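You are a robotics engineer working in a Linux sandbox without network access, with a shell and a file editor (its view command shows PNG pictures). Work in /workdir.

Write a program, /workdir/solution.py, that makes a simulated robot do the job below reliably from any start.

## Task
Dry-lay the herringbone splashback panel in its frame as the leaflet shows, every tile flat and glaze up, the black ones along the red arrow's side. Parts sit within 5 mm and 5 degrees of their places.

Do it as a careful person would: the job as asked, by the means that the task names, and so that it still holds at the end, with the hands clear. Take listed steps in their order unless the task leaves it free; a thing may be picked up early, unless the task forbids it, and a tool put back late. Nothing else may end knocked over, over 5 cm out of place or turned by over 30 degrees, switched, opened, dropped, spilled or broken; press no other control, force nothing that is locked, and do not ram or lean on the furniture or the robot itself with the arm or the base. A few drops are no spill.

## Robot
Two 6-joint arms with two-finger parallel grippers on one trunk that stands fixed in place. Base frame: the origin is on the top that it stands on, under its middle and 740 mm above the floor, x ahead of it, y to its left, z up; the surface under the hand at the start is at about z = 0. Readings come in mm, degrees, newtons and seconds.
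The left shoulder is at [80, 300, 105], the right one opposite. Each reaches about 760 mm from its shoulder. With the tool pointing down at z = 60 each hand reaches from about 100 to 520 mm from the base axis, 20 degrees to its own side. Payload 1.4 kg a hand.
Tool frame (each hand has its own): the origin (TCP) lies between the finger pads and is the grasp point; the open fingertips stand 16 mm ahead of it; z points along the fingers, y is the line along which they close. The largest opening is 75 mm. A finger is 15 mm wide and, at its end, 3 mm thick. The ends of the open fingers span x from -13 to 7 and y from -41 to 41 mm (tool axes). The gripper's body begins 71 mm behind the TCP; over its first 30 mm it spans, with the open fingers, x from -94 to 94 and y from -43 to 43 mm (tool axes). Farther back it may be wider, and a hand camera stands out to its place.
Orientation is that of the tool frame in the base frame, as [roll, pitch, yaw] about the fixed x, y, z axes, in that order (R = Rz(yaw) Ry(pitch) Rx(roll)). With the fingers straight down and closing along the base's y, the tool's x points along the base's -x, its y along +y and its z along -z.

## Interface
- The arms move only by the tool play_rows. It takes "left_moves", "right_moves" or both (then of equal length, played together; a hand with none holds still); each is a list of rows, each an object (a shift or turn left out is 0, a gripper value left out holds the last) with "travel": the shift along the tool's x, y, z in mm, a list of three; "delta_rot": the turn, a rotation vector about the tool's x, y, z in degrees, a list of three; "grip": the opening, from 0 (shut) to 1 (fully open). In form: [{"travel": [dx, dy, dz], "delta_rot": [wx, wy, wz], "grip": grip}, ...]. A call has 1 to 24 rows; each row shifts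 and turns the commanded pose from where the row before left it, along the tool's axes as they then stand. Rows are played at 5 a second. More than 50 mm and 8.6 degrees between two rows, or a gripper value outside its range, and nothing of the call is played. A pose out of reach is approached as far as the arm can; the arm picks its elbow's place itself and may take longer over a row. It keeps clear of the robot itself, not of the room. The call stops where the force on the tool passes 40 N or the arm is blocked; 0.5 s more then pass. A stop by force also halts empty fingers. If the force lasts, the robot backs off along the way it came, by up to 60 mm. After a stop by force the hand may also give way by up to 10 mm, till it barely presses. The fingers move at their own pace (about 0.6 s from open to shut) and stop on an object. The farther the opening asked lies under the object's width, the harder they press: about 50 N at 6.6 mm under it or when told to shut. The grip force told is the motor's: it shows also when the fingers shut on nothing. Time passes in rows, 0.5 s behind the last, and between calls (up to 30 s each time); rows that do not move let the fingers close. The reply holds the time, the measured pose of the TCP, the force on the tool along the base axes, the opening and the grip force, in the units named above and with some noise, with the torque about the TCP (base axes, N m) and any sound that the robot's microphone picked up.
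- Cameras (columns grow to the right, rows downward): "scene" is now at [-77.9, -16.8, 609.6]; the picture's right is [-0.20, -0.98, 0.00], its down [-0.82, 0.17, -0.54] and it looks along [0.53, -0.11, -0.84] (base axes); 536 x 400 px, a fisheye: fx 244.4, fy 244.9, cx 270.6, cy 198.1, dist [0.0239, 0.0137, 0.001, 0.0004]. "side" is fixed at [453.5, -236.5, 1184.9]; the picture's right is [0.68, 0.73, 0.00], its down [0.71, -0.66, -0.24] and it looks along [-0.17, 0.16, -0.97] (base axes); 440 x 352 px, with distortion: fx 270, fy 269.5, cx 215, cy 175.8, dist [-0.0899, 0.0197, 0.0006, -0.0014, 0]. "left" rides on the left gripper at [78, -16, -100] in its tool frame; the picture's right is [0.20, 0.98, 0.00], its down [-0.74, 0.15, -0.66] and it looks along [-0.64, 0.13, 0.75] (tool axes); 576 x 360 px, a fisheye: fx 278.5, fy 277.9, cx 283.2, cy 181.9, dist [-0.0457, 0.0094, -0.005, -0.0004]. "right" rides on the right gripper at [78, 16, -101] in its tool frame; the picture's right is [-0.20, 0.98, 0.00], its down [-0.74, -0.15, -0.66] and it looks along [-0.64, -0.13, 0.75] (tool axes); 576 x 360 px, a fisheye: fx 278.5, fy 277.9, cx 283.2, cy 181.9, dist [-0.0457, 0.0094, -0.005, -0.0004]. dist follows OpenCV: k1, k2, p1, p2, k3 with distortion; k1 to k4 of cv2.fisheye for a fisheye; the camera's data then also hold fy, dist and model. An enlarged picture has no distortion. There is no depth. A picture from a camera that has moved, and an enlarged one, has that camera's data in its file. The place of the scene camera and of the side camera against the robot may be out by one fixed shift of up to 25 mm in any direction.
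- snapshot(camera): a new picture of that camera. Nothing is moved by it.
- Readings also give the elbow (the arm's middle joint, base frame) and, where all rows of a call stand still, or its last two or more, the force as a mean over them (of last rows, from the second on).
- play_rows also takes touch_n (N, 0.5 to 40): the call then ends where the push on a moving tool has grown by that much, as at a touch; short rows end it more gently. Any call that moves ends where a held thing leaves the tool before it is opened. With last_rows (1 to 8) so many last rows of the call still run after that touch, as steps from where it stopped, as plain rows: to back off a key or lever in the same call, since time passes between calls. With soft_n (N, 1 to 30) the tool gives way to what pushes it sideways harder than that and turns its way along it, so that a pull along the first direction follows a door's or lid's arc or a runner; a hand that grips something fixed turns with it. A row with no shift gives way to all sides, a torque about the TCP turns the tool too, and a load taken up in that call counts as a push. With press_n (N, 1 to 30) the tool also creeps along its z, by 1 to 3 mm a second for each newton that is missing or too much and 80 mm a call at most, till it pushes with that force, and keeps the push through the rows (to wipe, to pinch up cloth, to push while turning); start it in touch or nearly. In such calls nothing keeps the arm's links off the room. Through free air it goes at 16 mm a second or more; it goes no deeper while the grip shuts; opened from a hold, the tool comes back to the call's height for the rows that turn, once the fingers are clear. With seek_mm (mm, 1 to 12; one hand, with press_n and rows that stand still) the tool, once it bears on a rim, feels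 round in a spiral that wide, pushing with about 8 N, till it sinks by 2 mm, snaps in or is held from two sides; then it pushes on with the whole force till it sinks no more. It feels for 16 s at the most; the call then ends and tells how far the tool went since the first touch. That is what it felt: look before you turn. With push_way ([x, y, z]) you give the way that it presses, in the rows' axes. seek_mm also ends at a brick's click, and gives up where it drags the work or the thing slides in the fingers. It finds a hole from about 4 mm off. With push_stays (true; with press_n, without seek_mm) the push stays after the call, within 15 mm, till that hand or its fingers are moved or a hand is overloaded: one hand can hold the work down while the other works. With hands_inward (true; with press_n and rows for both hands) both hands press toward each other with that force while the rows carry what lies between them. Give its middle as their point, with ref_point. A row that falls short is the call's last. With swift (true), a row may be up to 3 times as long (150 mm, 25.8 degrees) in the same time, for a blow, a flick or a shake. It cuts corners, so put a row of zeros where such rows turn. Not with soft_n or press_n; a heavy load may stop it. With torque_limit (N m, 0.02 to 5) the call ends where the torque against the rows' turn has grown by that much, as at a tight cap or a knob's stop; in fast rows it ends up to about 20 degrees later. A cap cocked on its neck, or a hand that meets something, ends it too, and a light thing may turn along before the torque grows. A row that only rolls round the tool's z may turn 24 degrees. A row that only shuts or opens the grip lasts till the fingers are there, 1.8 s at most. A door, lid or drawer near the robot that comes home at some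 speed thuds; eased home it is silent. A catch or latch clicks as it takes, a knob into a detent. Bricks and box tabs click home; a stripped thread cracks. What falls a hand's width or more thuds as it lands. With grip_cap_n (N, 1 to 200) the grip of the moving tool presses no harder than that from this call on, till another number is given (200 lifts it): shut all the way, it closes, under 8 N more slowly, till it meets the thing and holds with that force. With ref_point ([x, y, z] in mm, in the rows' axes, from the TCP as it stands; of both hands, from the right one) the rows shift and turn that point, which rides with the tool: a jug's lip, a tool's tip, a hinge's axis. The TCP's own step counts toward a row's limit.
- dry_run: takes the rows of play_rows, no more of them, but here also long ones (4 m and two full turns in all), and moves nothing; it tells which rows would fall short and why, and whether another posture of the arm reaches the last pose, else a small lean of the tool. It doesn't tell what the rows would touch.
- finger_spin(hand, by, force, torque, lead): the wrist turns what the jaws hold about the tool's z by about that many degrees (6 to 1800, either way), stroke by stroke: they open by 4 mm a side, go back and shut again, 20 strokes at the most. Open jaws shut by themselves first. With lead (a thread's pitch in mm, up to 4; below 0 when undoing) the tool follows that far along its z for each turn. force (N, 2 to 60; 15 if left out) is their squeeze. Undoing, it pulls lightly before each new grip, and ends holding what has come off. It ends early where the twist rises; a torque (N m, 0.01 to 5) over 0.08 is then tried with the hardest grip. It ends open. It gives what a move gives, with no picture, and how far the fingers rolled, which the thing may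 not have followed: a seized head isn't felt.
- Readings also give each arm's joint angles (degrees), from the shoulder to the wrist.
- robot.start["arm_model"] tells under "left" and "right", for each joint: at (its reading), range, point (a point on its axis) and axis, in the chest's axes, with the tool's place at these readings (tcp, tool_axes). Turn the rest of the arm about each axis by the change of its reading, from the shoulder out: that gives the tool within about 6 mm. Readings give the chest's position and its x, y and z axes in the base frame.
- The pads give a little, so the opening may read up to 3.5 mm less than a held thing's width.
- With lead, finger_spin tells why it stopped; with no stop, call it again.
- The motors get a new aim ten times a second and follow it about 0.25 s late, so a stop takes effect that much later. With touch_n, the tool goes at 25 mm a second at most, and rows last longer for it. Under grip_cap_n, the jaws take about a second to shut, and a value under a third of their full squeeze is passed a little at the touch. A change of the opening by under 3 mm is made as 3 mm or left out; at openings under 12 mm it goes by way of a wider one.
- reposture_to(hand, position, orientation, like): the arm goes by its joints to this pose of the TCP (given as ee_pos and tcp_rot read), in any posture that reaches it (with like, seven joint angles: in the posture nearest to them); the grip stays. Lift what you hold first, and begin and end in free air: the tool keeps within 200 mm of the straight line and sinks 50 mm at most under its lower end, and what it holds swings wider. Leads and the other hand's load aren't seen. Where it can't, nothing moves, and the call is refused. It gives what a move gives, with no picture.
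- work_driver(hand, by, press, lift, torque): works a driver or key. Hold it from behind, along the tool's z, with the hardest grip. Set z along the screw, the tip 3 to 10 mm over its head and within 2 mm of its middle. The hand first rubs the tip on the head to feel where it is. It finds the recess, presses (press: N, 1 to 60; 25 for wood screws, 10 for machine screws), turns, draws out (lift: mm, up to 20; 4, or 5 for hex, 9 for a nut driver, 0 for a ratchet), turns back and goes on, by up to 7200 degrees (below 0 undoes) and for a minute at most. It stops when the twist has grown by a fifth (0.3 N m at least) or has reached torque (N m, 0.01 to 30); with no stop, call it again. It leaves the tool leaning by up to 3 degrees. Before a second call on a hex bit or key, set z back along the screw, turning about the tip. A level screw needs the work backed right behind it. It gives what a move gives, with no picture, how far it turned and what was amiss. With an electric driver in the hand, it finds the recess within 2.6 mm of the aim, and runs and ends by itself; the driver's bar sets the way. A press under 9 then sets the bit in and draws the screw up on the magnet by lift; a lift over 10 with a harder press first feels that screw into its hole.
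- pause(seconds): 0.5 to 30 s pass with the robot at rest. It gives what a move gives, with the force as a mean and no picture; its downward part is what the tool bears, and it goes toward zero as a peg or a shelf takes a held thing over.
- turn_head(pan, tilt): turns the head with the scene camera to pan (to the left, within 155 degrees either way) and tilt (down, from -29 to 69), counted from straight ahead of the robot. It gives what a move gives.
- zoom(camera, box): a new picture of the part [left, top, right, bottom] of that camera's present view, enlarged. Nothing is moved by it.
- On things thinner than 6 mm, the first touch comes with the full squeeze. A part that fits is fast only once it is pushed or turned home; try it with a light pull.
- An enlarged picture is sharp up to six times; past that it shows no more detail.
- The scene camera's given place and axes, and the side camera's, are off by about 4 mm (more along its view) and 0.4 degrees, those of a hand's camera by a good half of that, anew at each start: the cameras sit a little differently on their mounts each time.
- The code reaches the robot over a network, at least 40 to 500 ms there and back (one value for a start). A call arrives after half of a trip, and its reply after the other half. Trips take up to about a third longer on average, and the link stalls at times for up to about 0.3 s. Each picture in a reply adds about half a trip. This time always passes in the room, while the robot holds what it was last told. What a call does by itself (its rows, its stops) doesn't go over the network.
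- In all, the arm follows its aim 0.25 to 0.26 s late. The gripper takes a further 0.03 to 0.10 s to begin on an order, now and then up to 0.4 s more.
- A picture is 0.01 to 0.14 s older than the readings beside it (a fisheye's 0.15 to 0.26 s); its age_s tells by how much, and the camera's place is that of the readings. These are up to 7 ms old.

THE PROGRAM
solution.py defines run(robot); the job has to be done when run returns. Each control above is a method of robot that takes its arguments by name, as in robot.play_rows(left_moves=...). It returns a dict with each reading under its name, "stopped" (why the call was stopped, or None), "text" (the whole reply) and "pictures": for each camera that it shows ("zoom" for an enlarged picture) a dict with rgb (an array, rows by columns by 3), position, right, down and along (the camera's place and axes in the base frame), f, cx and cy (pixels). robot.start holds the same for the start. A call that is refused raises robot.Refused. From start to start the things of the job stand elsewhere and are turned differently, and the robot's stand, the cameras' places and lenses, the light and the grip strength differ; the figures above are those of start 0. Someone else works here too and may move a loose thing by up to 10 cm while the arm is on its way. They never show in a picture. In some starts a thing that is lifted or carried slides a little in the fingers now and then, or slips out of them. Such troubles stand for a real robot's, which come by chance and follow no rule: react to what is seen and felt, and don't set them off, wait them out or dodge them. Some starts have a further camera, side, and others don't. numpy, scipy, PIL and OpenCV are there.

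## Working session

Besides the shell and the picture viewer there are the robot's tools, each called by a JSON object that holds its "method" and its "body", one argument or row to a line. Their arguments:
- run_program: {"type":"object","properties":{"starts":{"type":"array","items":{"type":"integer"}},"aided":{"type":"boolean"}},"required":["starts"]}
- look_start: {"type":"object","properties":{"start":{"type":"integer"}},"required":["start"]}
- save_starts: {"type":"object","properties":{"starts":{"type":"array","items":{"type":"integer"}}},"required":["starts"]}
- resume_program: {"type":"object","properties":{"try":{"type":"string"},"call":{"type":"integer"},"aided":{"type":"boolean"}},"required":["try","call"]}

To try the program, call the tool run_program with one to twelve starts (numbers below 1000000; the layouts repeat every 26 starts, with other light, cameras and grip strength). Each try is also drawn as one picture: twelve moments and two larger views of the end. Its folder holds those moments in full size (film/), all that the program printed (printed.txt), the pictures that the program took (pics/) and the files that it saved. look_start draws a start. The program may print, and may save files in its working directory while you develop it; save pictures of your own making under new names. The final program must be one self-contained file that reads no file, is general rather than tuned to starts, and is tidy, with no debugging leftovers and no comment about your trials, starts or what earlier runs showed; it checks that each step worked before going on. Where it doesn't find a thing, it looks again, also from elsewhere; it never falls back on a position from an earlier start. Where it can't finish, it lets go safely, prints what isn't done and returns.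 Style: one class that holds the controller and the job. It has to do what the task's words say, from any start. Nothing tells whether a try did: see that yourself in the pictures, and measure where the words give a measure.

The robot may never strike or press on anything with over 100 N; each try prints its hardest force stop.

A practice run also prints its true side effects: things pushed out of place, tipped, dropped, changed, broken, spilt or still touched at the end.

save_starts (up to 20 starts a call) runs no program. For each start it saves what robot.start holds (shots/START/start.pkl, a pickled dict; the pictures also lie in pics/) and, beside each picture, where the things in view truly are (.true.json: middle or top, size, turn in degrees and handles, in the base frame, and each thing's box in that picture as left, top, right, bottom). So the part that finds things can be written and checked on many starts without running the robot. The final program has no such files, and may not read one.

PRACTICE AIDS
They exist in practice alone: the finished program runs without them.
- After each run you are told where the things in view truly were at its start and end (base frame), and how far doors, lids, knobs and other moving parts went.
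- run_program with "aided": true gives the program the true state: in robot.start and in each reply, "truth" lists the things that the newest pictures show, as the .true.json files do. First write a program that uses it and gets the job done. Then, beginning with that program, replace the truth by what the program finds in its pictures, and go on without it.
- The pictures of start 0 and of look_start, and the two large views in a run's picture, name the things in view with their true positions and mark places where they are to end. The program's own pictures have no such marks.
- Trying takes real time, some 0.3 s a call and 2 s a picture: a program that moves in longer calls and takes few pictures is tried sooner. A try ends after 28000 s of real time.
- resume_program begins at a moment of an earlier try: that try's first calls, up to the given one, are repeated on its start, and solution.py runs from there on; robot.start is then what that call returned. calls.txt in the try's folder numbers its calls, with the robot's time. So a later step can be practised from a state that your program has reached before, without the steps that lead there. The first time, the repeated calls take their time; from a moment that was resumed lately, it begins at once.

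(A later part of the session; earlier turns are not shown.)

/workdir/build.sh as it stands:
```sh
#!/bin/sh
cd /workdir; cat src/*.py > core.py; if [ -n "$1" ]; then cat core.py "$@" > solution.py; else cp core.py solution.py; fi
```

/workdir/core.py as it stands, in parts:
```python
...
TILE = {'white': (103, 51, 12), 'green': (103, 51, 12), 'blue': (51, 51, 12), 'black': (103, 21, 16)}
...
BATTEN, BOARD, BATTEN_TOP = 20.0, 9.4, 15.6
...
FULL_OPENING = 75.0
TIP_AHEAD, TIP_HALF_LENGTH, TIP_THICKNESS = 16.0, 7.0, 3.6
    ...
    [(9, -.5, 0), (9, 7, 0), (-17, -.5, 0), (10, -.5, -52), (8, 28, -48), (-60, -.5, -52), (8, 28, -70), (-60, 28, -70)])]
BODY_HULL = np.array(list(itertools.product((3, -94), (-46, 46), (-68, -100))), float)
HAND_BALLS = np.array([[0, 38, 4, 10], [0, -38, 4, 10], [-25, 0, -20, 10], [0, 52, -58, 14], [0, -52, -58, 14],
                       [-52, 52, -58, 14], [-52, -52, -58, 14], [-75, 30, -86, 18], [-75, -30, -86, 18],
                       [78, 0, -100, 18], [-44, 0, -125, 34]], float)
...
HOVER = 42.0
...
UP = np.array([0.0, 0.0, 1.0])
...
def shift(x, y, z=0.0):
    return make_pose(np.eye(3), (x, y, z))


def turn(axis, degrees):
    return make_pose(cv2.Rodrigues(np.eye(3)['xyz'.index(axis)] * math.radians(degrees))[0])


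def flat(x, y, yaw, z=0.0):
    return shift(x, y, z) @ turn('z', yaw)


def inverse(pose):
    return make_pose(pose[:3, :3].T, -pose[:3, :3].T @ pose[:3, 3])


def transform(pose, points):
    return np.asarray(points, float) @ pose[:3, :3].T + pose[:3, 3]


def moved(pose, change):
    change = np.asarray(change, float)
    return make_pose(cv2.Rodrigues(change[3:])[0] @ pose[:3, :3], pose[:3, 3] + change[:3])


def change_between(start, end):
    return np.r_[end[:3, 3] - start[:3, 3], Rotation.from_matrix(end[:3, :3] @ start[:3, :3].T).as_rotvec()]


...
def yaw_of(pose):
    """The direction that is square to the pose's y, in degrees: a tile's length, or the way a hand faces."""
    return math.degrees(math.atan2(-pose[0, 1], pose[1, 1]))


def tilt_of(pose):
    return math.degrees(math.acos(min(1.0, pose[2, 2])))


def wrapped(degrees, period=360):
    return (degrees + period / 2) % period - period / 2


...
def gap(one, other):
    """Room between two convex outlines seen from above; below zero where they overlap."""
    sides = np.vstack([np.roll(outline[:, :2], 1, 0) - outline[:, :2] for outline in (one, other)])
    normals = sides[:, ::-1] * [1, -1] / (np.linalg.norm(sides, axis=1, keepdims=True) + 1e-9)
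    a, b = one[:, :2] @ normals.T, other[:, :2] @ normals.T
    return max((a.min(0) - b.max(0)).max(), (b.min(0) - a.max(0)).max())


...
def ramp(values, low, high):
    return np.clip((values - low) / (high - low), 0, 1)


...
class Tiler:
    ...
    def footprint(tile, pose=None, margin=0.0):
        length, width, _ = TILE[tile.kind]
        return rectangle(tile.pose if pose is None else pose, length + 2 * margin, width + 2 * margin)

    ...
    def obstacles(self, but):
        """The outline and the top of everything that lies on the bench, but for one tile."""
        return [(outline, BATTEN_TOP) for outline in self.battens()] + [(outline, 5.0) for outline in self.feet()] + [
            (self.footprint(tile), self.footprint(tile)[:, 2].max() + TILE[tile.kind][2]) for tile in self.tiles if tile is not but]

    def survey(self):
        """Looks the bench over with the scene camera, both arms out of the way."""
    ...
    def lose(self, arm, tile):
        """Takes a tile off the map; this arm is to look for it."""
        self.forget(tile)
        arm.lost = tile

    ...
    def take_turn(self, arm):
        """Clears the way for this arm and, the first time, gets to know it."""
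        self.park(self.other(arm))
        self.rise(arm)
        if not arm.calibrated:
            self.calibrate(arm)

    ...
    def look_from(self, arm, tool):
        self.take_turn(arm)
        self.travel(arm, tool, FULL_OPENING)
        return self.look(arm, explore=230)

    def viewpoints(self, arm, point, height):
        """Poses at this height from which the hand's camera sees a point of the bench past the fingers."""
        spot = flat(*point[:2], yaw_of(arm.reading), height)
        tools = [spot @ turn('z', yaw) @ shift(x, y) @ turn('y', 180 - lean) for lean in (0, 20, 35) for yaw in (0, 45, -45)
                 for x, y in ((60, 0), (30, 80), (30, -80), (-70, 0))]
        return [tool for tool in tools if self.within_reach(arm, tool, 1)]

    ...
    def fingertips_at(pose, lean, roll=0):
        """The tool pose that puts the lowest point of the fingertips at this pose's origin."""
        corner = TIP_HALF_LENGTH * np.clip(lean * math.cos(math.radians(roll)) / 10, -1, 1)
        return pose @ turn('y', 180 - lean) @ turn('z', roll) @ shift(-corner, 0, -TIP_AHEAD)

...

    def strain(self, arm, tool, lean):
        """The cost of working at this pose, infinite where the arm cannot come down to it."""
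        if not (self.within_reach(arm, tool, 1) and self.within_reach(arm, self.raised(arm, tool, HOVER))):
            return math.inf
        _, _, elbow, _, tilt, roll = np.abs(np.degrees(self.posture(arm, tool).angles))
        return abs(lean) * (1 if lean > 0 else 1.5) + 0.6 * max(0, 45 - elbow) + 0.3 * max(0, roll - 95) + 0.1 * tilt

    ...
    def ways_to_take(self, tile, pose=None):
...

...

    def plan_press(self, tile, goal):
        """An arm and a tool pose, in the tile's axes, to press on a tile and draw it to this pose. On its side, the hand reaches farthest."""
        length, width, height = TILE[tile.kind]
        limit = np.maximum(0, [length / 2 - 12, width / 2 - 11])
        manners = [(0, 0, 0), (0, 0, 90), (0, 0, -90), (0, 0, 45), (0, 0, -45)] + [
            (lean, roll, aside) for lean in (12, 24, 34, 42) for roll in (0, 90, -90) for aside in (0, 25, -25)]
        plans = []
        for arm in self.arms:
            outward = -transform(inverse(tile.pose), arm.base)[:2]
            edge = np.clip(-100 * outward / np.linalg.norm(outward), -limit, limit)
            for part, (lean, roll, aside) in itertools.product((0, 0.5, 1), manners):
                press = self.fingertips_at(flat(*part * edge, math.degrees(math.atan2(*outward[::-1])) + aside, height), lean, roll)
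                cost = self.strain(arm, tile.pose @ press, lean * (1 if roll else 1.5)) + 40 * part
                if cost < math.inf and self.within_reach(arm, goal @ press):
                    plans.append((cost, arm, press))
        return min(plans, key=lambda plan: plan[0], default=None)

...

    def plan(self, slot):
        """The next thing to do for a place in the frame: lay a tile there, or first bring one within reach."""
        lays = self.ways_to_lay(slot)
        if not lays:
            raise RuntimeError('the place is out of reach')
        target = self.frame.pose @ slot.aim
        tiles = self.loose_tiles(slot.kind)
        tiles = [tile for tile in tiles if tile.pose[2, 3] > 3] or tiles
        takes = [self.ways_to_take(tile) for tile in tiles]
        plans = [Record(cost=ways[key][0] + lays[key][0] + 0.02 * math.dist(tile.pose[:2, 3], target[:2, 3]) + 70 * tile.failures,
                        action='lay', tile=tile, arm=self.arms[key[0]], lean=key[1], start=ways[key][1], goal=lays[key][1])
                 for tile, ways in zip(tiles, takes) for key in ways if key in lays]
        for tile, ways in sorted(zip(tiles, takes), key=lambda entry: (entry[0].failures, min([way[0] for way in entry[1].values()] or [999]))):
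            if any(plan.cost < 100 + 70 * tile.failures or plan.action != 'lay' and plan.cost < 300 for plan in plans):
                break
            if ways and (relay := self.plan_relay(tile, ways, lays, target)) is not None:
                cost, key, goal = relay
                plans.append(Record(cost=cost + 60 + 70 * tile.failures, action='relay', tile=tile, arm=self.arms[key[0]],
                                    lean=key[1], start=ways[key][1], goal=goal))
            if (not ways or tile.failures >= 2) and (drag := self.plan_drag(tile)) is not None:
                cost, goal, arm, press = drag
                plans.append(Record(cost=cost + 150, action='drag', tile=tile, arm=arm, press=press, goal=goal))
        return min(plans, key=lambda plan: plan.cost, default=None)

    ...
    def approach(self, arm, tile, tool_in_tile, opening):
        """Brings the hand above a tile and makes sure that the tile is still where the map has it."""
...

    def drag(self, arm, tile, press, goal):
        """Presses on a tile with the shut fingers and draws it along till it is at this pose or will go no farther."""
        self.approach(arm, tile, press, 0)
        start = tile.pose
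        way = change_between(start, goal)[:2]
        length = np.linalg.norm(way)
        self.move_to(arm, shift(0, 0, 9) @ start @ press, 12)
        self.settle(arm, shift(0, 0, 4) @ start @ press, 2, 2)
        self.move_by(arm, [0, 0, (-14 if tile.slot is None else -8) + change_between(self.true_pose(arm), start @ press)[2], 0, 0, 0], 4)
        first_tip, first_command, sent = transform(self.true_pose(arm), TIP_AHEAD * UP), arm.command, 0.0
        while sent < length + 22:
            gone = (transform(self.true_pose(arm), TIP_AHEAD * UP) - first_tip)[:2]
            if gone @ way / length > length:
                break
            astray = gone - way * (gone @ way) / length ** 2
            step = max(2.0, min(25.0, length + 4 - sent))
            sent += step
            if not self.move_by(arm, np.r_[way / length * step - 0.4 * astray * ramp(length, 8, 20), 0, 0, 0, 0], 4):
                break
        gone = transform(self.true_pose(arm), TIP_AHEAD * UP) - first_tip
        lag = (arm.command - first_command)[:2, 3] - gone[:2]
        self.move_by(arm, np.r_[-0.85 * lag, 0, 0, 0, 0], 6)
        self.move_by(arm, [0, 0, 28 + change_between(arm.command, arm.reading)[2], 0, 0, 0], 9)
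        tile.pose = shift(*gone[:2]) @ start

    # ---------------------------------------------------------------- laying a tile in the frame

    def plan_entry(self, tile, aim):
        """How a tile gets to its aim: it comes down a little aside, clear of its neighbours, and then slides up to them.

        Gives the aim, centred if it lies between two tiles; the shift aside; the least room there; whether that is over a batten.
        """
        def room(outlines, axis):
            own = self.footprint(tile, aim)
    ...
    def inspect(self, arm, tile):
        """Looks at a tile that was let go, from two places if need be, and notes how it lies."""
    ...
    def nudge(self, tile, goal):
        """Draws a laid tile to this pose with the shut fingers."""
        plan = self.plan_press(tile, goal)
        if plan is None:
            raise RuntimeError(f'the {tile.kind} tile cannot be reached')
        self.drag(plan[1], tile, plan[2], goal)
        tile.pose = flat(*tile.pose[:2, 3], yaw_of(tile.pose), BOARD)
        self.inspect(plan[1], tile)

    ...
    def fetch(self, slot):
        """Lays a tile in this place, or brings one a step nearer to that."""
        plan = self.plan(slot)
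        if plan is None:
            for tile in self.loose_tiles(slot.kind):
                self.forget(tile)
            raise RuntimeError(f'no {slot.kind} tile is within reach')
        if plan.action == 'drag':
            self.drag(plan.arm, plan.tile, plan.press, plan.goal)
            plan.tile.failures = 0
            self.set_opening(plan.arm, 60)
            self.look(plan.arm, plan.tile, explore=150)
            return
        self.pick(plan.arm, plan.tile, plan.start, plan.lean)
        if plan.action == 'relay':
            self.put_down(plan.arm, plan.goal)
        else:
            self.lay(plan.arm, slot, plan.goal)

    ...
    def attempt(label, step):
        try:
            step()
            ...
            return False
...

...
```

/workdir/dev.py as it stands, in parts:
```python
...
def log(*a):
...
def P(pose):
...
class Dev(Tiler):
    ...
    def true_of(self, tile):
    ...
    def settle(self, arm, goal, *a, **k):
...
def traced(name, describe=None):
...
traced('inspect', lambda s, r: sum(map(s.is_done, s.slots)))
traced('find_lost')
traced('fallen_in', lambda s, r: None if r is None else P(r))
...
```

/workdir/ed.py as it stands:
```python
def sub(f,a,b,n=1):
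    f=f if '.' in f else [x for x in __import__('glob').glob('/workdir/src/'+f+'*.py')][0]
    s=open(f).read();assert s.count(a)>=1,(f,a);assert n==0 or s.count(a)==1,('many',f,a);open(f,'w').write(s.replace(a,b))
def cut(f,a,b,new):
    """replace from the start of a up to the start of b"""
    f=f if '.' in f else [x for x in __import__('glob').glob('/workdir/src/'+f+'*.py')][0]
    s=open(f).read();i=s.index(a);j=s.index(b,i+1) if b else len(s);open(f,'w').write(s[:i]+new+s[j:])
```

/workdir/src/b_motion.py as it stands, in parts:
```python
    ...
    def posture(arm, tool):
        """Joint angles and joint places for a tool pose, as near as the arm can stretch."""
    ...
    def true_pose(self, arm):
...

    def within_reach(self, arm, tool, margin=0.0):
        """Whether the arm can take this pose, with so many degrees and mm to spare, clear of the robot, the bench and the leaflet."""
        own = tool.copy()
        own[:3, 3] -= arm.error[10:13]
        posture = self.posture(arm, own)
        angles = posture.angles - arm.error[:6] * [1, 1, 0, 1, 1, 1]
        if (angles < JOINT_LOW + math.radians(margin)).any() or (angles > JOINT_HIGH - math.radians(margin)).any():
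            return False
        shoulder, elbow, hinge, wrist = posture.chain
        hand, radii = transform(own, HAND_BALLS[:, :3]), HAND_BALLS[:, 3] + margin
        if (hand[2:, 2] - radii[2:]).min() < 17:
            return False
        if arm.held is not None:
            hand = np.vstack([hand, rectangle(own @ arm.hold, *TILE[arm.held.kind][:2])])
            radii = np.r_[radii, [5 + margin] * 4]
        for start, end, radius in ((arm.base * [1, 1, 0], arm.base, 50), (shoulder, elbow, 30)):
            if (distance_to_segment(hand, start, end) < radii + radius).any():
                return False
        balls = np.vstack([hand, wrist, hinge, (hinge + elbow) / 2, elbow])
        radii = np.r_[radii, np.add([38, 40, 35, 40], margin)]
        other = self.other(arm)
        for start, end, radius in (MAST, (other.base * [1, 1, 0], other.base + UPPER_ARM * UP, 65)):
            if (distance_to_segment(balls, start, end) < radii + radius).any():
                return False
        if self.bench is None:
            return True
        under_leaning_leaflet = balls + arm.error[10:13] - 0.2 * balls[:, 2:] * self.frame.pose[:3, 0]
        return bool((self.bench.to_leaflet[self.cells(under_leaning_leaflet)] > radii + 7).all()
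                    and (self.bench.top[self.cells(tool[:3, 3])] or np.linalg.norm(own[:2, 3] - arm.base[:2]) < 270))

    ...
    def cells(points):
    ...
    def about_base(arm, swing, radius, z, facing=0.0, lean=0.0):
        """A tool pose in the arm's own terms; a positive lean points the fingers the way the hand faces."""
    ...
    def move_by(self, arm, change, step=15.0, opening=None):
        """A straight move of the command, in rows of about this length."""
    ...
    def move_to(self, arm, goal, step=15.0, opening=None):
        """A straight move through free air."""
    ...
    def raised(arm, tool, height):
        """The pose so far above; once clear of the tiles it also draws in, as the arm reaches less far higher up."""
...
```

```bash
cd /workdir && cat > e5.py <<'E'
from ed import *
sub('a',"BODY_HULL = ","SHUT_FINGERS = np.vstack([np.linspace([x0, 3.5 * side, 16], [x1, 26 * side, -48], 33) for x0, x1 in ((8, 9), (-9, -52)) for side in (1, -1)])\nBODY_HULL = ")
sub('b',"def within_reach(self, arm, tool, margin=0.0):","def within_reach(self, arm, tool, margin=0.0, shut=False):")
sub('b',"""        hand, radii = transform(own, HAND_BALLS[:, :3]), HAND_BALLS[:, 3] + margin
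        if (hand[2:, 2] - radii[2:]).min() < 17:""","""        hand, radii = HAND_BALLS[:, :3].copy(), HAND_BALLS[:, 3] + margin
        hand[:7, 1] -= shut * np.sign(hand[:7, 1]) * FULL_OPENING / 2
        hand = transform(own, hand)
        if (hand[3:, 2] - radii[3:]).min() < 17:""")
sub('e',"def strain(self, arm, tool, lean):","def strain(self, arm, tool, lean, shut=False):")
sub('e',"self.within_reach(arm, tool, 1) and self.within_reach(arm, self.raised(arm, tool, HOVER))","self.within_reach(arm, tool, 1, shut) and self.within_reach(arm, self.raised(arm, tool, HOVER), 0, shut)")
cut('e',"    def plan_press(self","    def plan(self",'''    def plan_touch(self, tile, point, way, normal=None):
        """How to draw the shut fingers along a way from a point of a tile (all in its axes): cost, arm, tool pose; or None.

        Only upright fingers take a tile along by pressing on it. Behind the side with a given normal they may also lean,
        and with the hand turned on its side they reach farthest.
        """
        manners = [(0, 0, aside) for aside in (0, 45, -45, 90, -90)]
        if normal is not None:
            manners += [(lean, roll, aside) for lean in (12, 24, 34, 42, 50) for roll in (0, 90, -90) for aside in (0, 20, -20)]
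        outlines = [outline for outline, top in self.obstacles(tile) if top > tile.pose[2, 3] + 2]
        plans = []
        for arm, (lean, roll, aside) in itertools.product(self.arms, manners):
            x, y, _ = point - transform(inverse(tile.pose), arm.base)
            tool = self.fingertips_at(flat(*point[:2], math.degrees(math.atan2(y, x)) + aside, point[2]), lean, roll)
            if normal is not None:
                low = transform(tool, SHUT_FINGERS)
                low = low[low[:, 2] < TILE[tile.kind][2] + 1]
                back = shift(*normal * (4 + ((point - low) @ normal).max()))
                tool, low = back @ tool, cv2.convexHull(np.float32(transform(tile.pose @ back, low)[:, :2]))[:, 0]
            cost = self.strain(arm, tile.pose @ tool, lean, True)
            if (cost < min([plan[0] for plan in plans] + [math.inf]) and self.within_reach(arm, tile.pose @ shift(*way) @ tool, 0, True)
                    and (normal is None or all(gap(low, outline) > 2.5 for outline in outlines))):
                plans.append((cost, arm, tool))
        return plans[-1] if plans else None

    @staticmethod
    def pushed(tile, point, way):
        """Where a tile ends up if this point of it is moved along this way (both in its axes)."""
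        pose, gyration = np.eye(4), math.hypot(*TILE[tile.kind][:2]) / 3.8
        for _ in range(8):
            lever = np.cross(UP, pose[:3, :3] @ point)
            angle = lever @ way / 8 / (gyration ** 2 + lever @ lever)
            pose = moved(pose, np.r_[way / 8 - angle * lever, angle * UP])
        return tile.pose @ pose

    def plan_drag(self, tile):
        """How to shift a tile that no hand can grip where it lies."""
        length, width, height = TILE[tile.kind]
        touches = [(height * UP, angle, None) for angle in range(0, 360, 30)]
        for angle, part, slant in itertools.product((0, 90, 180, 270), (0, 0.55, -0.55), (0, 20, -20)):
            point = turn('z', angle)[:3, :3] @ [-1, part, 1] * [length / 2, width / 2, 2.5]
            touches.append((point, angle + slant, -turn('z', angle)[:3, 0]))
        outlines = [(outline, min(6.0, gap(self.footprint(tile), outline)) - 1) for outline, top in self.obstacles(tile)
                    if top > tile.pose[2, 3] + 2]
        plans = []
        for point, angle, normal in touches:
            direction, touch, bumps = turn('z', angle)[:3, 0], None, 0
            for distance in (15, 30, 50, 70, 90):
                goal = self.pushed(tile, point, distance * direction)
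                outline = self.footprint(tile, goal, 8)
                met = [other for other, least in outlines if gap(self.footprint(tile, goal), other) < least]
                if (self.bench.to_leaflet[self.cells(outline)].min() < 8 or not self.bench.top[self.cells(outline)].all()
                        or any(np.ptp(other, axis=0).max() > 120 for other in met) or abs(wrapped(yaw_of(goal) - yaw_of(tile.pose))) > 50):
                    break
                if (touch := touch or self.plan_touch(tile, point, 50 * direction, normal)) is None:
                    break
                bumps += len(met)
                farther = 100 + min(math.dist(arm.base[:2], goal[:2, 3]) for arm in self.arms) / 2
                cost = min([cost for cost, _ in self.ways_to_take(tile, goal).values()] + [farther])
                plans.append(Record(cost=150 + cost + 0.4 * touch[0] + 0.1 * distance + 25 * bumps + 15 * (normal is None), action='drag', tile=tile,
                                    arm=touch[1], tool=touch[2], way=distance * direction, goal=goal, pressing=normal is None))
        return min(plans, key=lambda plan: plan.cost, default=None)

''')
cut('e',"                cost, goal, arm, press = drag","        return min(plans, key=lambda plan: plan.cost, default=None)","                plans.append(drag)\n")
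cut('f',"    def drag(self","    # ---------------------------------------------------------------- laying",'''    def drag(self, arm, tile, tool_in_tile, way, pressing):
        """Sets the shut fingers on a tile or behind it, and draws them along a way (in the tile's axes) as far as they go."""
        self.approach(arm, tile, tool_in_tile, 0)
        start, length = tile.pose @ tool_in_tile, np.linalg.norm(way)
        direction = tile.pose[:3, :3] @ way / length * [1, 1, 0]
        # The farther out, the softer the arm, and the farther its command has to lead.
        lead = 4 + math.dist(start[:2, 3], arm.base[:2]) ** 2 / 11000
        above = shift(0, 0, 4 if pressing else TILE[tile.kind][2] + 3)
        self.move_to(arm, shift(0, 0, 5) @ above @ start, 12)
        self.settle(arm, above @ start, 2, 2, lead)
        if pressing:
            self.move_by(arm, [0, 0, change_between(self.true_pose(arm), start)[2] - lead, 0, 0, 0], 4)
        else:
            self.settle(arm, start, 3, 2, lead / 2, 3)
        first, first_command, sent = self.true_pose(arm), arm.command, 0.0
        while sent < length + 2 * lead + 8:
            gone = change_between(first, self.true_pose(arm))[:3]
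            if gone @ direction > length + 5 * (not pressing):
                break
            astray = (gone - direction * (gone @ direction)) * [1, 1, not pressing] * ramp(length, 8, 14)
            step = max(2.0 + length / 20, min(15.0, length + 4 - sent))
            sent += step
            if not self.move_by(arm, np.r_[direction * step - np.clip(0.5 * astray, -4, 4), 0, 0, 0], 4):
                break
        gone = change_between(first, self.true_pose(arm))[:3]
        self.move_by(arm, np.r_[-0.85 * (change_between(first_command, arm.command)[:3] - gone)[:2], 0, 0, 0, 0], 6)
        self.move_by(arm, [0, 0, 32 + change_between(arm.command, arm.reading)[2], 0, 0, 0], 9)
        tile.pose = self.pushed(tile, transform(tool_in_tile, TIP_AHEAD * UP), way * np.clip(gone @ direction / length, 0, 2))

''')
cut('f',"        plan = self.plan_press(tile, goal)","        self.inspect(plan[1], tile)",'''        way = (inverse(tile.pose) @ goal)[:3, 3] * [1, 1, 0]
        plan = self.plan_touch(tile, TILE[tile.kind][2] * UP, way)
        if plan is None:
            raise RuntimeError(f'the {tile.kind} tile cannot be reached')
        self.drag(plan[1], tile, plan[2], way, True)
        tile.pose = flat(*tile.pose[:2, 3], yaw_of(tile.pose), BOARD)
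''')
cut('f',"            self.drag(plan.arm, plan.tile, plan.press","            return\n        self.pick",'''            self.drag(plan.arm, plan.tile, plan.tool, plan.way, plan.pressing)
            self.lose(plan.arm, plan.tile)
''')
cut('d',"        spot = flat(*point[:2], yaw_of(arm.reading), height)","        return [tool for tool in tools",'''        outward = math.degrees(math.atan2(point[1] - arm.base[1], point[0] - arm.base[0]))
        tools = [flat(*point[:2], yaw, height) @ shift(x - 4 * lean, y) @ turn('y', 180 - lean) for lean in (0, 20, 35)
                 for yaw in (yaw_of(arm.reading), outward) for x, y in ((60, 0), (30, 80), (30, -80), (-50, 0))]
''')
sub('dev.py',"traced('find_lost')","traced('find_lost', lambda s, r: ' '.join(t.kind[:3] + P(t.pose) for t in s.tiles[-2:]))")
E
python3 e5.py; cat > x2.py <<'E'
Dev.finish=lambda t:job(t)
def job(t):
    t.survey()
    for arm in t.arms:
        t.take_turn(arm)
        for sw in (-20,20,55):
            t.attempt('x',lambda:t.look_from(arm,t.about_base(arm,arm.side*sw,500,100,0,20)))
    for k in range(14):
        far=[x for x in t.tiles if not t.ways_to_take(x)]
        log('far',[(x.kind,P(x.pose)) for x in far])
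        t0=time.time()
        plan=next((p for x in far if (p:=t.plan_drag(x)) is not None),None)
        if plan is None:break
        log('PLAN',round(time.time()-t0),plan.tile.kind,P(plan.tile.pose),'->',P(plan.goal),plan.cost,plan.pressing,plan.way,np.degrees(t.posture(plan.arm,plan.tile.pose@plan.tool).angles),180-tilt_of(plan.tool),t.true_of(plan.tile))
        def step():
            t.drag(plan.arm, plan.tile, plan.tool, plan.way, plan.pressing)
            log('predicted',P(plan.tile.pose))
            t.lose(plan.arm, plan.tile)
        t.attempt('drag',step)
        t.attempt('rec',t.recover)
E
./build.sh dev.py x2.py
```

```text
(no output)
```

{"method": "run_program", "body": {
  "starts": [24,25,12],
  "aided": true
}}

```text
start 24: the program ran to its end; ended at 589 s after 288 calls; force stops 0; side effects: none; picture: runs/025_start24/film.png
truly, at the start (base frame, mm): black pencil tile middle [442.0, 102.0, 8.0], turned 71.0 degrees; black pencil tile middle [87.0, -150.0, 8.0], turned 20.0 degrees; black pencil tile middle [657.0, 628.0, 8.0], turned -75.0 degrees; square blue tile middle [330.0, -161.0, 6.0], turned -152.0 degrees; white tile middle [190.0, 28.0, 6.0], turned 19.0 degrees; white tile middle [255.0, -77.0, 6.0], turned 16.0 degrees; square blue tile middle [355.0, 4.0, 6.0], turned 56.0 degrees; green tile middle [606.0, 416.0, 6.0], turned -55.0 degrees; green tile middle [556.0, 195.0, 6.0], turned -142.0 degrees; green tile middle [465.0, 726.0, 6.0], turned -44.0 degrees; green tile middle [524.0, 524.0, 6.0], turned -31.0 degrees; white tile middle [-125.0, 38.0, 6.0], turned 147.0 degrees; white tile middle [200.0, -217.0, 6.0], turned 127.0 degrees; white tile middle [44.0, 121.0, 6.0], turned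 -35.0 degrees; square blue tile middle [746.0, 375.0, 6.0], turned -107.0 degrees; square blue tile middle [618.0, 280.0, 6.0], turned -129.0 degrees
truly, at the end (base frame, mm): black pencil tile middle [442.0, 102.0, 8.0], turned 71.0 degrees; black pencil tile middle [87.0, -150.0, 8.0], turned 20.0 degrees; black pencil tile middle [711.0, 524.0, 8.0], turned -77.0 degrees; square blue tile middle [330.0, -161.0, 6.0], turned -152.0 degrees; white tile middle [190.0, 28.0, 6.0], turned 19.0 degrees; white tile middle [255.0, -77.0, 6.0], turned 16.0 degrees; square blue tile middle [355.0, 4.0, 6.0], turned 56.0 degrees; green tile middle [611.0, 438.0, 6.0], turned -34.0 degrees; green tile middle [556.0, 195.0, 6.0], turned -142.0 degrees; green tile middle [365.0, 698.0, 6.0], turned -48.0 degrees; green tile middle [524.0, 524.0, 6.0], turned -31.0 degrees; white tile middle [-125.0, 38.0, 6.0], turned 147.0 degrees; white tile middle [200.0, -217.0, 6.0], turned 127.0 degrees; white tile middle [44.0, 121.0, 6.0], turned -35.0 degrees; square blue tile middle [689.0, 321.0, 6.0], turned -94.0 degrees; square blue tile middle [618.0, 280.0, 6.0], turned -129.0 degrees
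x: no free way for the right arm
x: no free way for the right arm
x: no free way for the right arm
drag: the black tile is not where it was
drag: the black tile is not where it was
drag: the black tile is not where it was
calls 288 time 588.4 real 430 done 0

start 25: the program ran to its end; ended at 245 s after 147 calls; force stops 0; side effects: none; picture: runs/025_start25/film.png
truly, at the start (base frame, mm): black pencil tile middle [513.0, -222.0, 8.0], turned -81.0 degrees; black pencil tile middle [259.0, -654.0, 8.0], turned -5.0 degrees; black pencil tile middle [292.0, 54.0, 8.0], turned -178.0 degrees; square blue tile middle [407.0, -749.0, 6.0], turned 124.0 degrees; white tile middle [370.0, -571.0, 6.0], turned -4.0 degrees; white tile middle [369.0, -467.0, 6.0], turned -13.0 degrees; square blue tile middle [479.0, -469.0, 6.0], turned -69.0 degrees; green tile middle [415.0, 228.0, 6.0], turned 15.0 degrees; green tile middle [447.0, 46.0, 6.0], turned 16.0 degrees; green tile middle [100.0, 163.0, 6.0], turned 13.0 degrees; green tile middle [303.0, -11.0, 6.0], turned -178.0 degrees; white tile middle [224.0, -755.0, 6.0], turned 78.0 degrees; white tile middle [655.0, -542.0, 6.0], turned -110.0 degrees; white tile middle [125.0, -463.0, 6.0], turned -140.0 degrees; square blue tile middle [566.0, 99.0, 6.0], turned -86.0 degrees; square blue tile middle [498.0, -110.0, 6.0], turned -81.0 degrees
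truly, at the end (base frame, mm): black pencil tile middle [513.0, -222.0, 8.0], turned -81.0 degrees; black pencil tile middle [259.0, -654.0, 8.0], turned -5.0 degrees; black pencil tile middle [292.0, 54.0, 8.0], turned -178.0 degrees; square blue tile middle [407.0, -749.0, 6.0], turned 124.0 degrees; white tile middle [370.0, -571.0, 6.0], turned -4.0 degrees; white tile middle [369.0, -467.0, 6.0], turned -13.0 degrees; square blue tile middle [479.0, -469.0, 6.0], turned -69.0 degrees; green tile middle [415.0, 228.0, 6.0], turned 15.0 degrees; green tile middle [447.0, 46.0, 6.0], turned 16.0 degrees; green tile middle [100.0, 163.0, 6.0], turned 13.0 degrees; green tile middle [303.0, -11.0, 6.0], turned -178.0 degrees; white tile middle [224.0, -755.0, 6.0], turned 78.0 degrees; white tile middle [726.0, -558.0, 6.0], turned -84.0 degrees; white tile middle [125.0, -463.0, 6.0], turned -140.0 degrees; square blue tile middle [566.0, 99.0, 6.0], turned -86.0 degrees; square blue tile middle [498.0, -110.0, 6.0], turned -81.0 degrees
x: no free way for the left arm
calls 147 time 244.4 real 171 done 0

start 12: the program ran to its end; ended at 36 s after 25 calls; force stops 0; side effects: none; picture: runs/025_start12/film.png
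truly, at the start (base frame, mm): black pencil tile middle [526.0, -263.0, 8.0], turned -106.0 degrees; black pencil tile middle [504.0, -486.0, 8.0], turned -149.0 degrees; black pencil tile middle [233.0, 210.0, 8.0], turned -100.0 degrees; square blue tile middle [504.0, -680.0, 6.0], turned 155.0 degrees; white tile middle [410.0, -774.0, 6.0], turned -159.0 degrees; white tile middle [369.0, -623.0, 6.0], turned -87.0 degrees; square blue tile middle [351.0, -486.0, 6.0], turned 130.0 degrees; green tile middle [594.0, 11.0, 6.0], turned -172.0 degrees; green tile middle [331.0, 12.0, 6.0], turned 53.0 degrees; green tile middle [53.0, 129.0, 6.0], turned 78.0 degrees; green tile middle [475.0, 214.0, 6.0], turned 47.0 degrees; white tile middle [109.0, -702.0, 6.0], turned -145.0 degrees; white tile middle [227.0, -579.0, 6.0], turned 0.0 degrees; white tile middle [222.0, -494.0, 6.0], turned 16.0 degrees; square blue tile middle [433.0, -19.0, 6.0], turned -118.0 degrees; square blue tile middle [368.0, 127.0, 6.0], turned -160.0 degrees
truly, at the end (base frame, mm): black pencil tile middle [526.0, -263.0, 8.0], turned -106.0 degrees; black pencil tile middle [504.0, -486.0, 8.0], turned -149.0 degrees; black pencil tile middle [233.0, 210.0, 8.0], turned -100.0 degrees; square blue tile middle [504.0, -680.0, 6.0], turned 155.0 degrees; white tile middle [410.0, -774.0, 6.0], turned -159.0 degrees; white tile middle [369.0, -623.0, 6.0], turned -87.0 degrees; square blue tile middle [351.0, -486.0, 6.0], turned 130.0 degrees; green tile middle [594.0, 11.0, 6.0], turned -172.0 degrees; green tile middle [331.0, 12.0, 6.0], turned 53.0 degrees; green tile middle [53.0, 129.0, 6.0], turned 78.0 degrees; green tile middle [475.0, 214.0, 6.0], turned 47.0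 degrees; white tile middle [109.0, -702.0, 6.0], turned -145.0 degrees; white tile middle [227.0, -579.0, 6.0], turned 0.0 degrees; white tile middle [222.0, -494.0, 6.0], turned 16.0 degrees; square blue tile middle [433.0, -19.0, 6.0], turned -118.0 degrees; square blue tile middle [368.0, 127.0, 6.0], turned -160.0 degrees
x: no free way for the left arm
Traceback (most recent call last):
  File "solution.py", line 1793, in run
    t.run()
    ~~~~~^^
  File "solution.py", line 1611, in run
    self.finish()
    ~~~~~~~~~~~^^
  File "solution.py", line 1799, in <lambda>
    Dev.finish=lambda t:job(t)
                        ~~~^^^
  File "solution.py", line 1803, in job
    t.take_turn(arm)
    ~~~~~~~~~~~^^^^^
  File "solution.py", line 934, in take_turn
    self.park(self.other(arm))
    ~~~~~~~~~^^^^^^^^^^^^^^^^^
  File "solution.py", line 435, in park
    self.travel(arm, goal)
    ~~~~~~~~~~~^^^^^^^^^^^
  File "solution.py", line 380, in travel
    poses = self.route(arm, self.true_pose(arm), goal)
  File "solution.py", line 333, in route
    raise RuntimeError(f'no free way for the {arm.name} arm')
RuntimeError: no free way for the left arm
calls 25 time 36.0 real 36 done 0
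```

```bash
cd /workdir && for s in 24 25 12; do echo == $s; awk '/^far/,0' runs/025_start$s/log.txt | grep -v "^ *look\|^ *settle\|^drag" | cut -c1-200; done
```

```text
== 24
far [('green', '(604.8,405.3,0.0|125.1)'), ('blue', '(744.2,364.6,0.0|73.3)'), ('black', '(656.1,617.4,-0.0|105.5)'), ('green', '(463.5,717.2,0.0|135.4)')]
PLAN 3 green (604.8,405.3,0.0|125.1) -> (599.2,401.2,0.0|138.3) 196.9091345641687 False [ 5.1 14.1  0. ] [10.6 54.5 54.1 47.4 -1.6 86.3] 24.0  est-true [ -1.2 -10.7   0. ] 0.1
predicted (597.8,396.4,-0.0|138.6)
find_lost 50 left
  fallen_in 52 namespace(rg green(597.8,396.4,-0.0|138.6)
  -> (671.7,454.1,-0.4|125.1 t1.1)
  inspect 52 left green(671.7,454.1,-0.4|125.1 t1.1)
  -> 0
-> gre(463.5,717.2,0.0|135.4) gre(670.9,453.8,0.0|125.1)
far [('blue', '(743.9,365.4,0.0|72.7)'), ('black', '(655.6,617.6,-0.0|105.1)'), ('green', '(463.5,717.2,0.0|135.4)'), ('green', '(670.9,453.8,0.0|125.1)')]
PLAN 1 blue (743.9,365.4,0.0|72.7) -> (679.8,315.5,-0.0|24.8) 592.5971782028038 False [-84.6  30.8   0. ] [   9.5   72.3   35.3   23.8  -13.3 -101.4] 50.0  est-true [-2.1 -9.6  0. ] -0.3
predicted (705.8,279.7,-0.0|91.2)
find_lost 75 left
-> gre(671.6,452.3,-0.0|124.3) blu(706.5,304.5,0.0|82.4)
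far [('black', '(655.6,617.6,-0.0|105.1)'), ('green', '(463.5,717.2,0.0|135.4)'), ('green', '(671.6,452.3,-0.0|124.3)'), ('blue', '(706.5,304.5,0.0|82.4)')]
PLAN 2 black (655.6,617.6,-0.0|105.1) -> (662.6,568.7,-0.0|98.4) 605.079032037556 False [-50.   0.   0.] [33.1 67.9 44.3 17.8  0.7 90.6] 50.0  est-true [ -1.4 -10.4  -0. ] 0.1
find_lost 83 left
-> blu(706.5,304.5,0.0|82.4) bla(654.8,615.9,-0.0|105.0)
far [('green', '(464.8,714.9,0.0|136.1)'), ('green', '(671.6,452.3,-0.0|124.3)'), ('blue', '(706.5,304.5,0.0|82.4)'), ('black', '(654.8,615.9,-0.0|105.0)')]
PLAN 3 green (464.8,714.9,0.0|136.1) -> (403.9,667.1,-0.0|-174.2) 194.0338978808066 False [30.8 84.6  0. ] [41.  55.3 57.6 33.2 -2.7 86. ] 34.00000000000003  est-true [ -0.2 -11.1   0. ] 0.1
predicted (412.3,659.3,0.0|-173.8)
find_lost 111 left
-> bla(654.8,615.9,-0.0|105.0) gre(390.1,673.4,-0.0|142.0)
far [('green', '(671.6,452.3,-0.0|124.3)'), ('blue', '(706.5,304.5,0.0|82.4)'), ('black', '(654.8,615.9,-0.0|105.0)'), ('green', '(390.1,673.4,-0.0|142.0)')]
PLAN 2 green (671.6,452.3,-0.0|124.3) -> (602.2,418.0,-0.0|174.0) 207.89131769000772 False [30.8 84.6  0. ] [ 20.3  66.6  41.   30.6   3.7 -85.9] 42.0  est-true [ -1.4 -11.7  -0. ] -0.7
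predicted (612.1,403.7,-0.0|168.1)
find_lost 132 left
-> gre(390.1,673.4,-0.0|142.0) gre(608.5,426.4,-0.0|145.4)
far [('blue', '(706.5,304.5,0.0|82.4)'), ('black', '(654.8,615.9,-0.0|105.0)'), ('green', '(390.1,673.4,-0.0|142.0)')]
PLAN 3 blue (706.5,304.5,0.0|82.4) -> (676.8,308.5,0.0|82.4) 213.68098487258533 False [ 0. 30.  0.] [-4.8 69.6 40.8 19.6 -3.8 86.8] 50.0  est-true [ -3.5 -11.5   0. ] -0.6
predicted (671.8,312.9,0.0|82.9)
find_lost 149 left
-> gre(608.5,426.7,-0.0|145.2) blu(693.2,306.4,0.0|82.7)
far [('black', '(654.8,615.9,-0.0|105.0)'), ('green', '(390.1,673.4,-0.0|142.0)'), ('blue', '(693.2,306.4,0.0|82.7)')]
PLAN 1 black (654.8,615.9,-0.0|105.0) -> (663.9,528.5,-0.0|89.3) 601.8489454117947 False [-90.   0.   0.] [33.  67.3 45.5 17.2  0.7 90.6] 50.0  est-true [ -2.2 -12.1  -0. ] -0.0
find_lost 157 left
-> blu(693.2,306.4,0.0|82.7) bla(655.4,615.3,-0.0|104.5)
far [('green', '(391.1,673.4,-0.0|142.1)'), ('blue', '(693.2,306.4,0.0|82.7)'), ('black', '(655.4,615.3,-0.0|104.5)')]
PLAN 3 green (391.1,673.4,-0.0|142.1) -> (380.4,664.1,-0.0|147.4) 156.34078689666333 False [ 5.1 14.1  0. ] [43.7 54.9 49.7 63.5 -1.  85.2] 12.000000000000028  est-true [ -0.9 -10.6  -0. ] 0.1
predicted (376.4,660.8,0.0|149.9)
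find_lost 177 left
-> bla(655.4,615.3,-0.0|104.5) gre(381.9,668.1,-0.0|141.3)
far [('blue', '(693.2,306.4,0.0|82.7)'), ('black', '(655.4,615.3,-0.0|104.5)'), ('green', '(381.9,668.1,-0.0|141.3)')]
PLAN 3 blue (693.2,306.4,0.0|82.7) -> (679.6,309.4,0.0|91.4) 210.29020255116228 False [ 5.1 14.1  0. ] [-4.6 69.  36.3 32.8 -3.2 86.4] 42.00000000000003  est-true [ -3.8 -10.6   0. ] -0.3
predicted (677.1,310.0,0.0|90.5)
find_lost 195 left
-> gre(381.9,668.1,-0.0|141.3) blu(689.8,307.5,0.0|84.5)
far [('black', '(655.4,615.3,-0.0|104.5)'), ('green', '(381.9,668.1,-0.0|141.3)'), ('blue', '(689.8,307.5,0.0|84.5)')]
PLAN 2 black (655.4,615.3,-0.0|104.5) -> (663.8,527.9,0.0|88.8) 601.7551355002674 False [-90.   0.   0.] [32.9 67.7 44.7 17.6  0.8 90.6] 50.0  est-true [ -1.6 -12.7  -0. ] -0.5
predicted (675.0,521.1,0.0|101.0)
find_lost 217 left
-> blu(689.8,307.5,0.0|84.5) bla(684.4,564.4,0.0|102.6)
far [('green', '(381.9,668.1,-0.0|141.3)'), ('blue', '(689.8,307.5,0.0|84.5)'), ('black', '(684.4,564.4,0.0|102.6)')]
PLAN 3 green (381.9,668.1,-0.0|141.3) -> (366.6,685.0,0.0|125.1) 154.917510571332 False [28.2 10.3  0. ] [35.9 53.8 50.4 75.8 -0.  83.3] 0.0  est-true [-1.1 -9.9 -0. ] -0.7
predicted (362.5,691.1,0.0|125.3)
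find_lost 237 left
-> bla(684.4,564.4,0.0|102.6) gre(364.7,689.1,0.0|132.0)
far [('blue', '(689.8,307.5,0.0|84.5)'), ('black', '(684.4,564.4,0.0|102.6)')]
PLAN 3 blue (689.8,307.5,0.0|84.5) -> (676.2,310.1,0.0|93.1) 207.87884270018714 False [ 5.1 14.1  0. ] [-4.3 67.2 39.8 31.1 -3.2 86.4] 42.0  est-true [ -4.2 -10.5   0. ] -0.5
predicted (672.4,310.6,0.0|92.4)
find_lost 253 left
-> gre(364.7,689.1,0.0|132.0) blu(684.8,309.9,0.0|85.6)
far [('black', '(684.4,564.4,0.0|102.6)')]
PLAN 2 black (684.4,564.4,0.0|102.6) -> (689.8,476.7,0.0|86.9) 606.0374453728447 False [-90.   0.   0.] [28.  67.1 45.9 17.   0.7 90.6] 50.0  est-true [ -0.6 -11.6   0. ] -1.4
predicted (699.3,474.4,0.0|99.6)
find_lost 277 left
-> blu(684.8,309.9,0.0|85.6) bla(709.0,513.1,0.0|101.9)
far [('black', '(709.0,513.1,0.0|101.9)')]
PLAN 1 black (709.0,513.1,0.0|101.9) -> (705.4,526.5,0.0|97.0) 610.2882658231988 False [14.1  5.1  0. ] [ 15.   63.5  47.   27.5   0.7 -89.2] 42.0  est-true [ -2.  -10.9   0. ] -1.1
find_lost 285 left
-> blu(685.1,309.9,0.0|86.1) bla(709.0,512.8,-0.0|102.3)
frame (330.8,224.2,-0.0|-45.2)
== 25
far [('white', '(655.3,-541.9,0.0|70.0)')]
PLAN 0 white (655.3,-541.9,0.0|70.0) -> (662.4,-553.0,0.0|62.9) 595.7882827133242 False [ -5.1 -14.1   0. ] [-28.9  51.7  68.8  21.3 -19.1  67.4] 42.0  est-true [0.3 0.1 0. ] 0.0
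predicted (669.2,-556.8,0.0|62.2)
find_lost 50 right
-> whi(372.7,-570.8,0.0|175.6) whi(668.1,-549.8,0.0|62.0)
far [('white', '(668.1,-549.8,0.0|62.0)')]
PLAN 0 white (668.1,-549.8,0.0|62.0) -> (674.3,-553.0,0.0|75.2) 597.4388483810156 False [ -5.1 -14.1   0. ] [-19.8  53.8  60.4  31.8   2.7 -86. ] 34.0  est-true [ 2.1 -1.8  0. ] 1.0
predicted (678.4,-556.0,0.0|80.7)
find_lost 68 right
-> whi(372.7,-570.8,0.0|175.6) whi(676.5,-554.9,-0.0|72.6)
far [('white', '(676.5,-554.9,-0.0|72.6)')]
PLAN 1 white (676.5,-554.9,-0.0|72.6) -> (683.2,-556.9,-0.0|85.9) 605.5194806687673 False [ -5.1 -14.1   0. ] [-20.4  51.7  69.6  16.8   3.2 -86.5] 42.00000000000003  est-true [ 0.5 -0.9 -0. ] 0.6
predicted (688.2,-558.6,-0.0|90.1)
find_lost 86 right
-> whi(372.7,-570.8,0.0|175.6) whi(687.5,-556.6,-0.0|82.0)
far [('white', '(687.5,-556.6,-0.0|82.0)')]
PLAN 0 white (687.5,-556.6,-0.0|82.0) -> (701.0,-561.3,-0.0|87.2) 616.2219198701825 False [ -5.1 -14.1   0. ] [ -23.    51.9   68.9   19.   -13.4 -105.3] 42.0  est-true [-0.5  0.4 -0. ] 1.0
predicted (709.9,-563.9,-0.0|89.5)
find_lost 104 right
-> whi(372.7,-570.8,0.0|175.6) whi(702.3,-561.0,0.0|87.0)
far [('white', '(702.3,-561.0,0.0|87.0)')]
PLAN 0 white (702.3,-561.0,0.0|87.0) -> (709.3,-561.3,0.0|100.3) 621.6223315308275 False [ -5.1 -14.1   0. ] [-20.7  56.   67.7   6.5   3.3 -87.2] 50.0  est-true [-0.7 -1.   0. ] 1.0
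predicted (714.3,-561.9,0.0|104.7)
find_lost 122 right
-> whi(372.7,-570.8,0.0|175.6) whi(709.9,-559.7,0.0|94.6)
far [('white', '(709.9,-559.7,0.0|94.6)')]
PLAN 0 white (709.9,-559.7,0.0|94.6) -> (724.0,-561.4,0.0|99.9) 630.0723880344185 False [ -5.1 -14.1   0. ] [ -23.8   54.2   70.7    7.1  -16.  -103.9] 50.0  est-true [-3.1 -0.7  0. ] 0.6
predicted (732.9,-561.7,0.0|102.2)
find_lost 142 right
-> whi(372.7,-570.8,0.0|175.6) whi(720.6,-557.5,0.0|95.7)
far [('white', '(720.6,-557.5,0.0|95.7)')]
frame (322.2,-251.3,-0.0|0.1)
== 12
```

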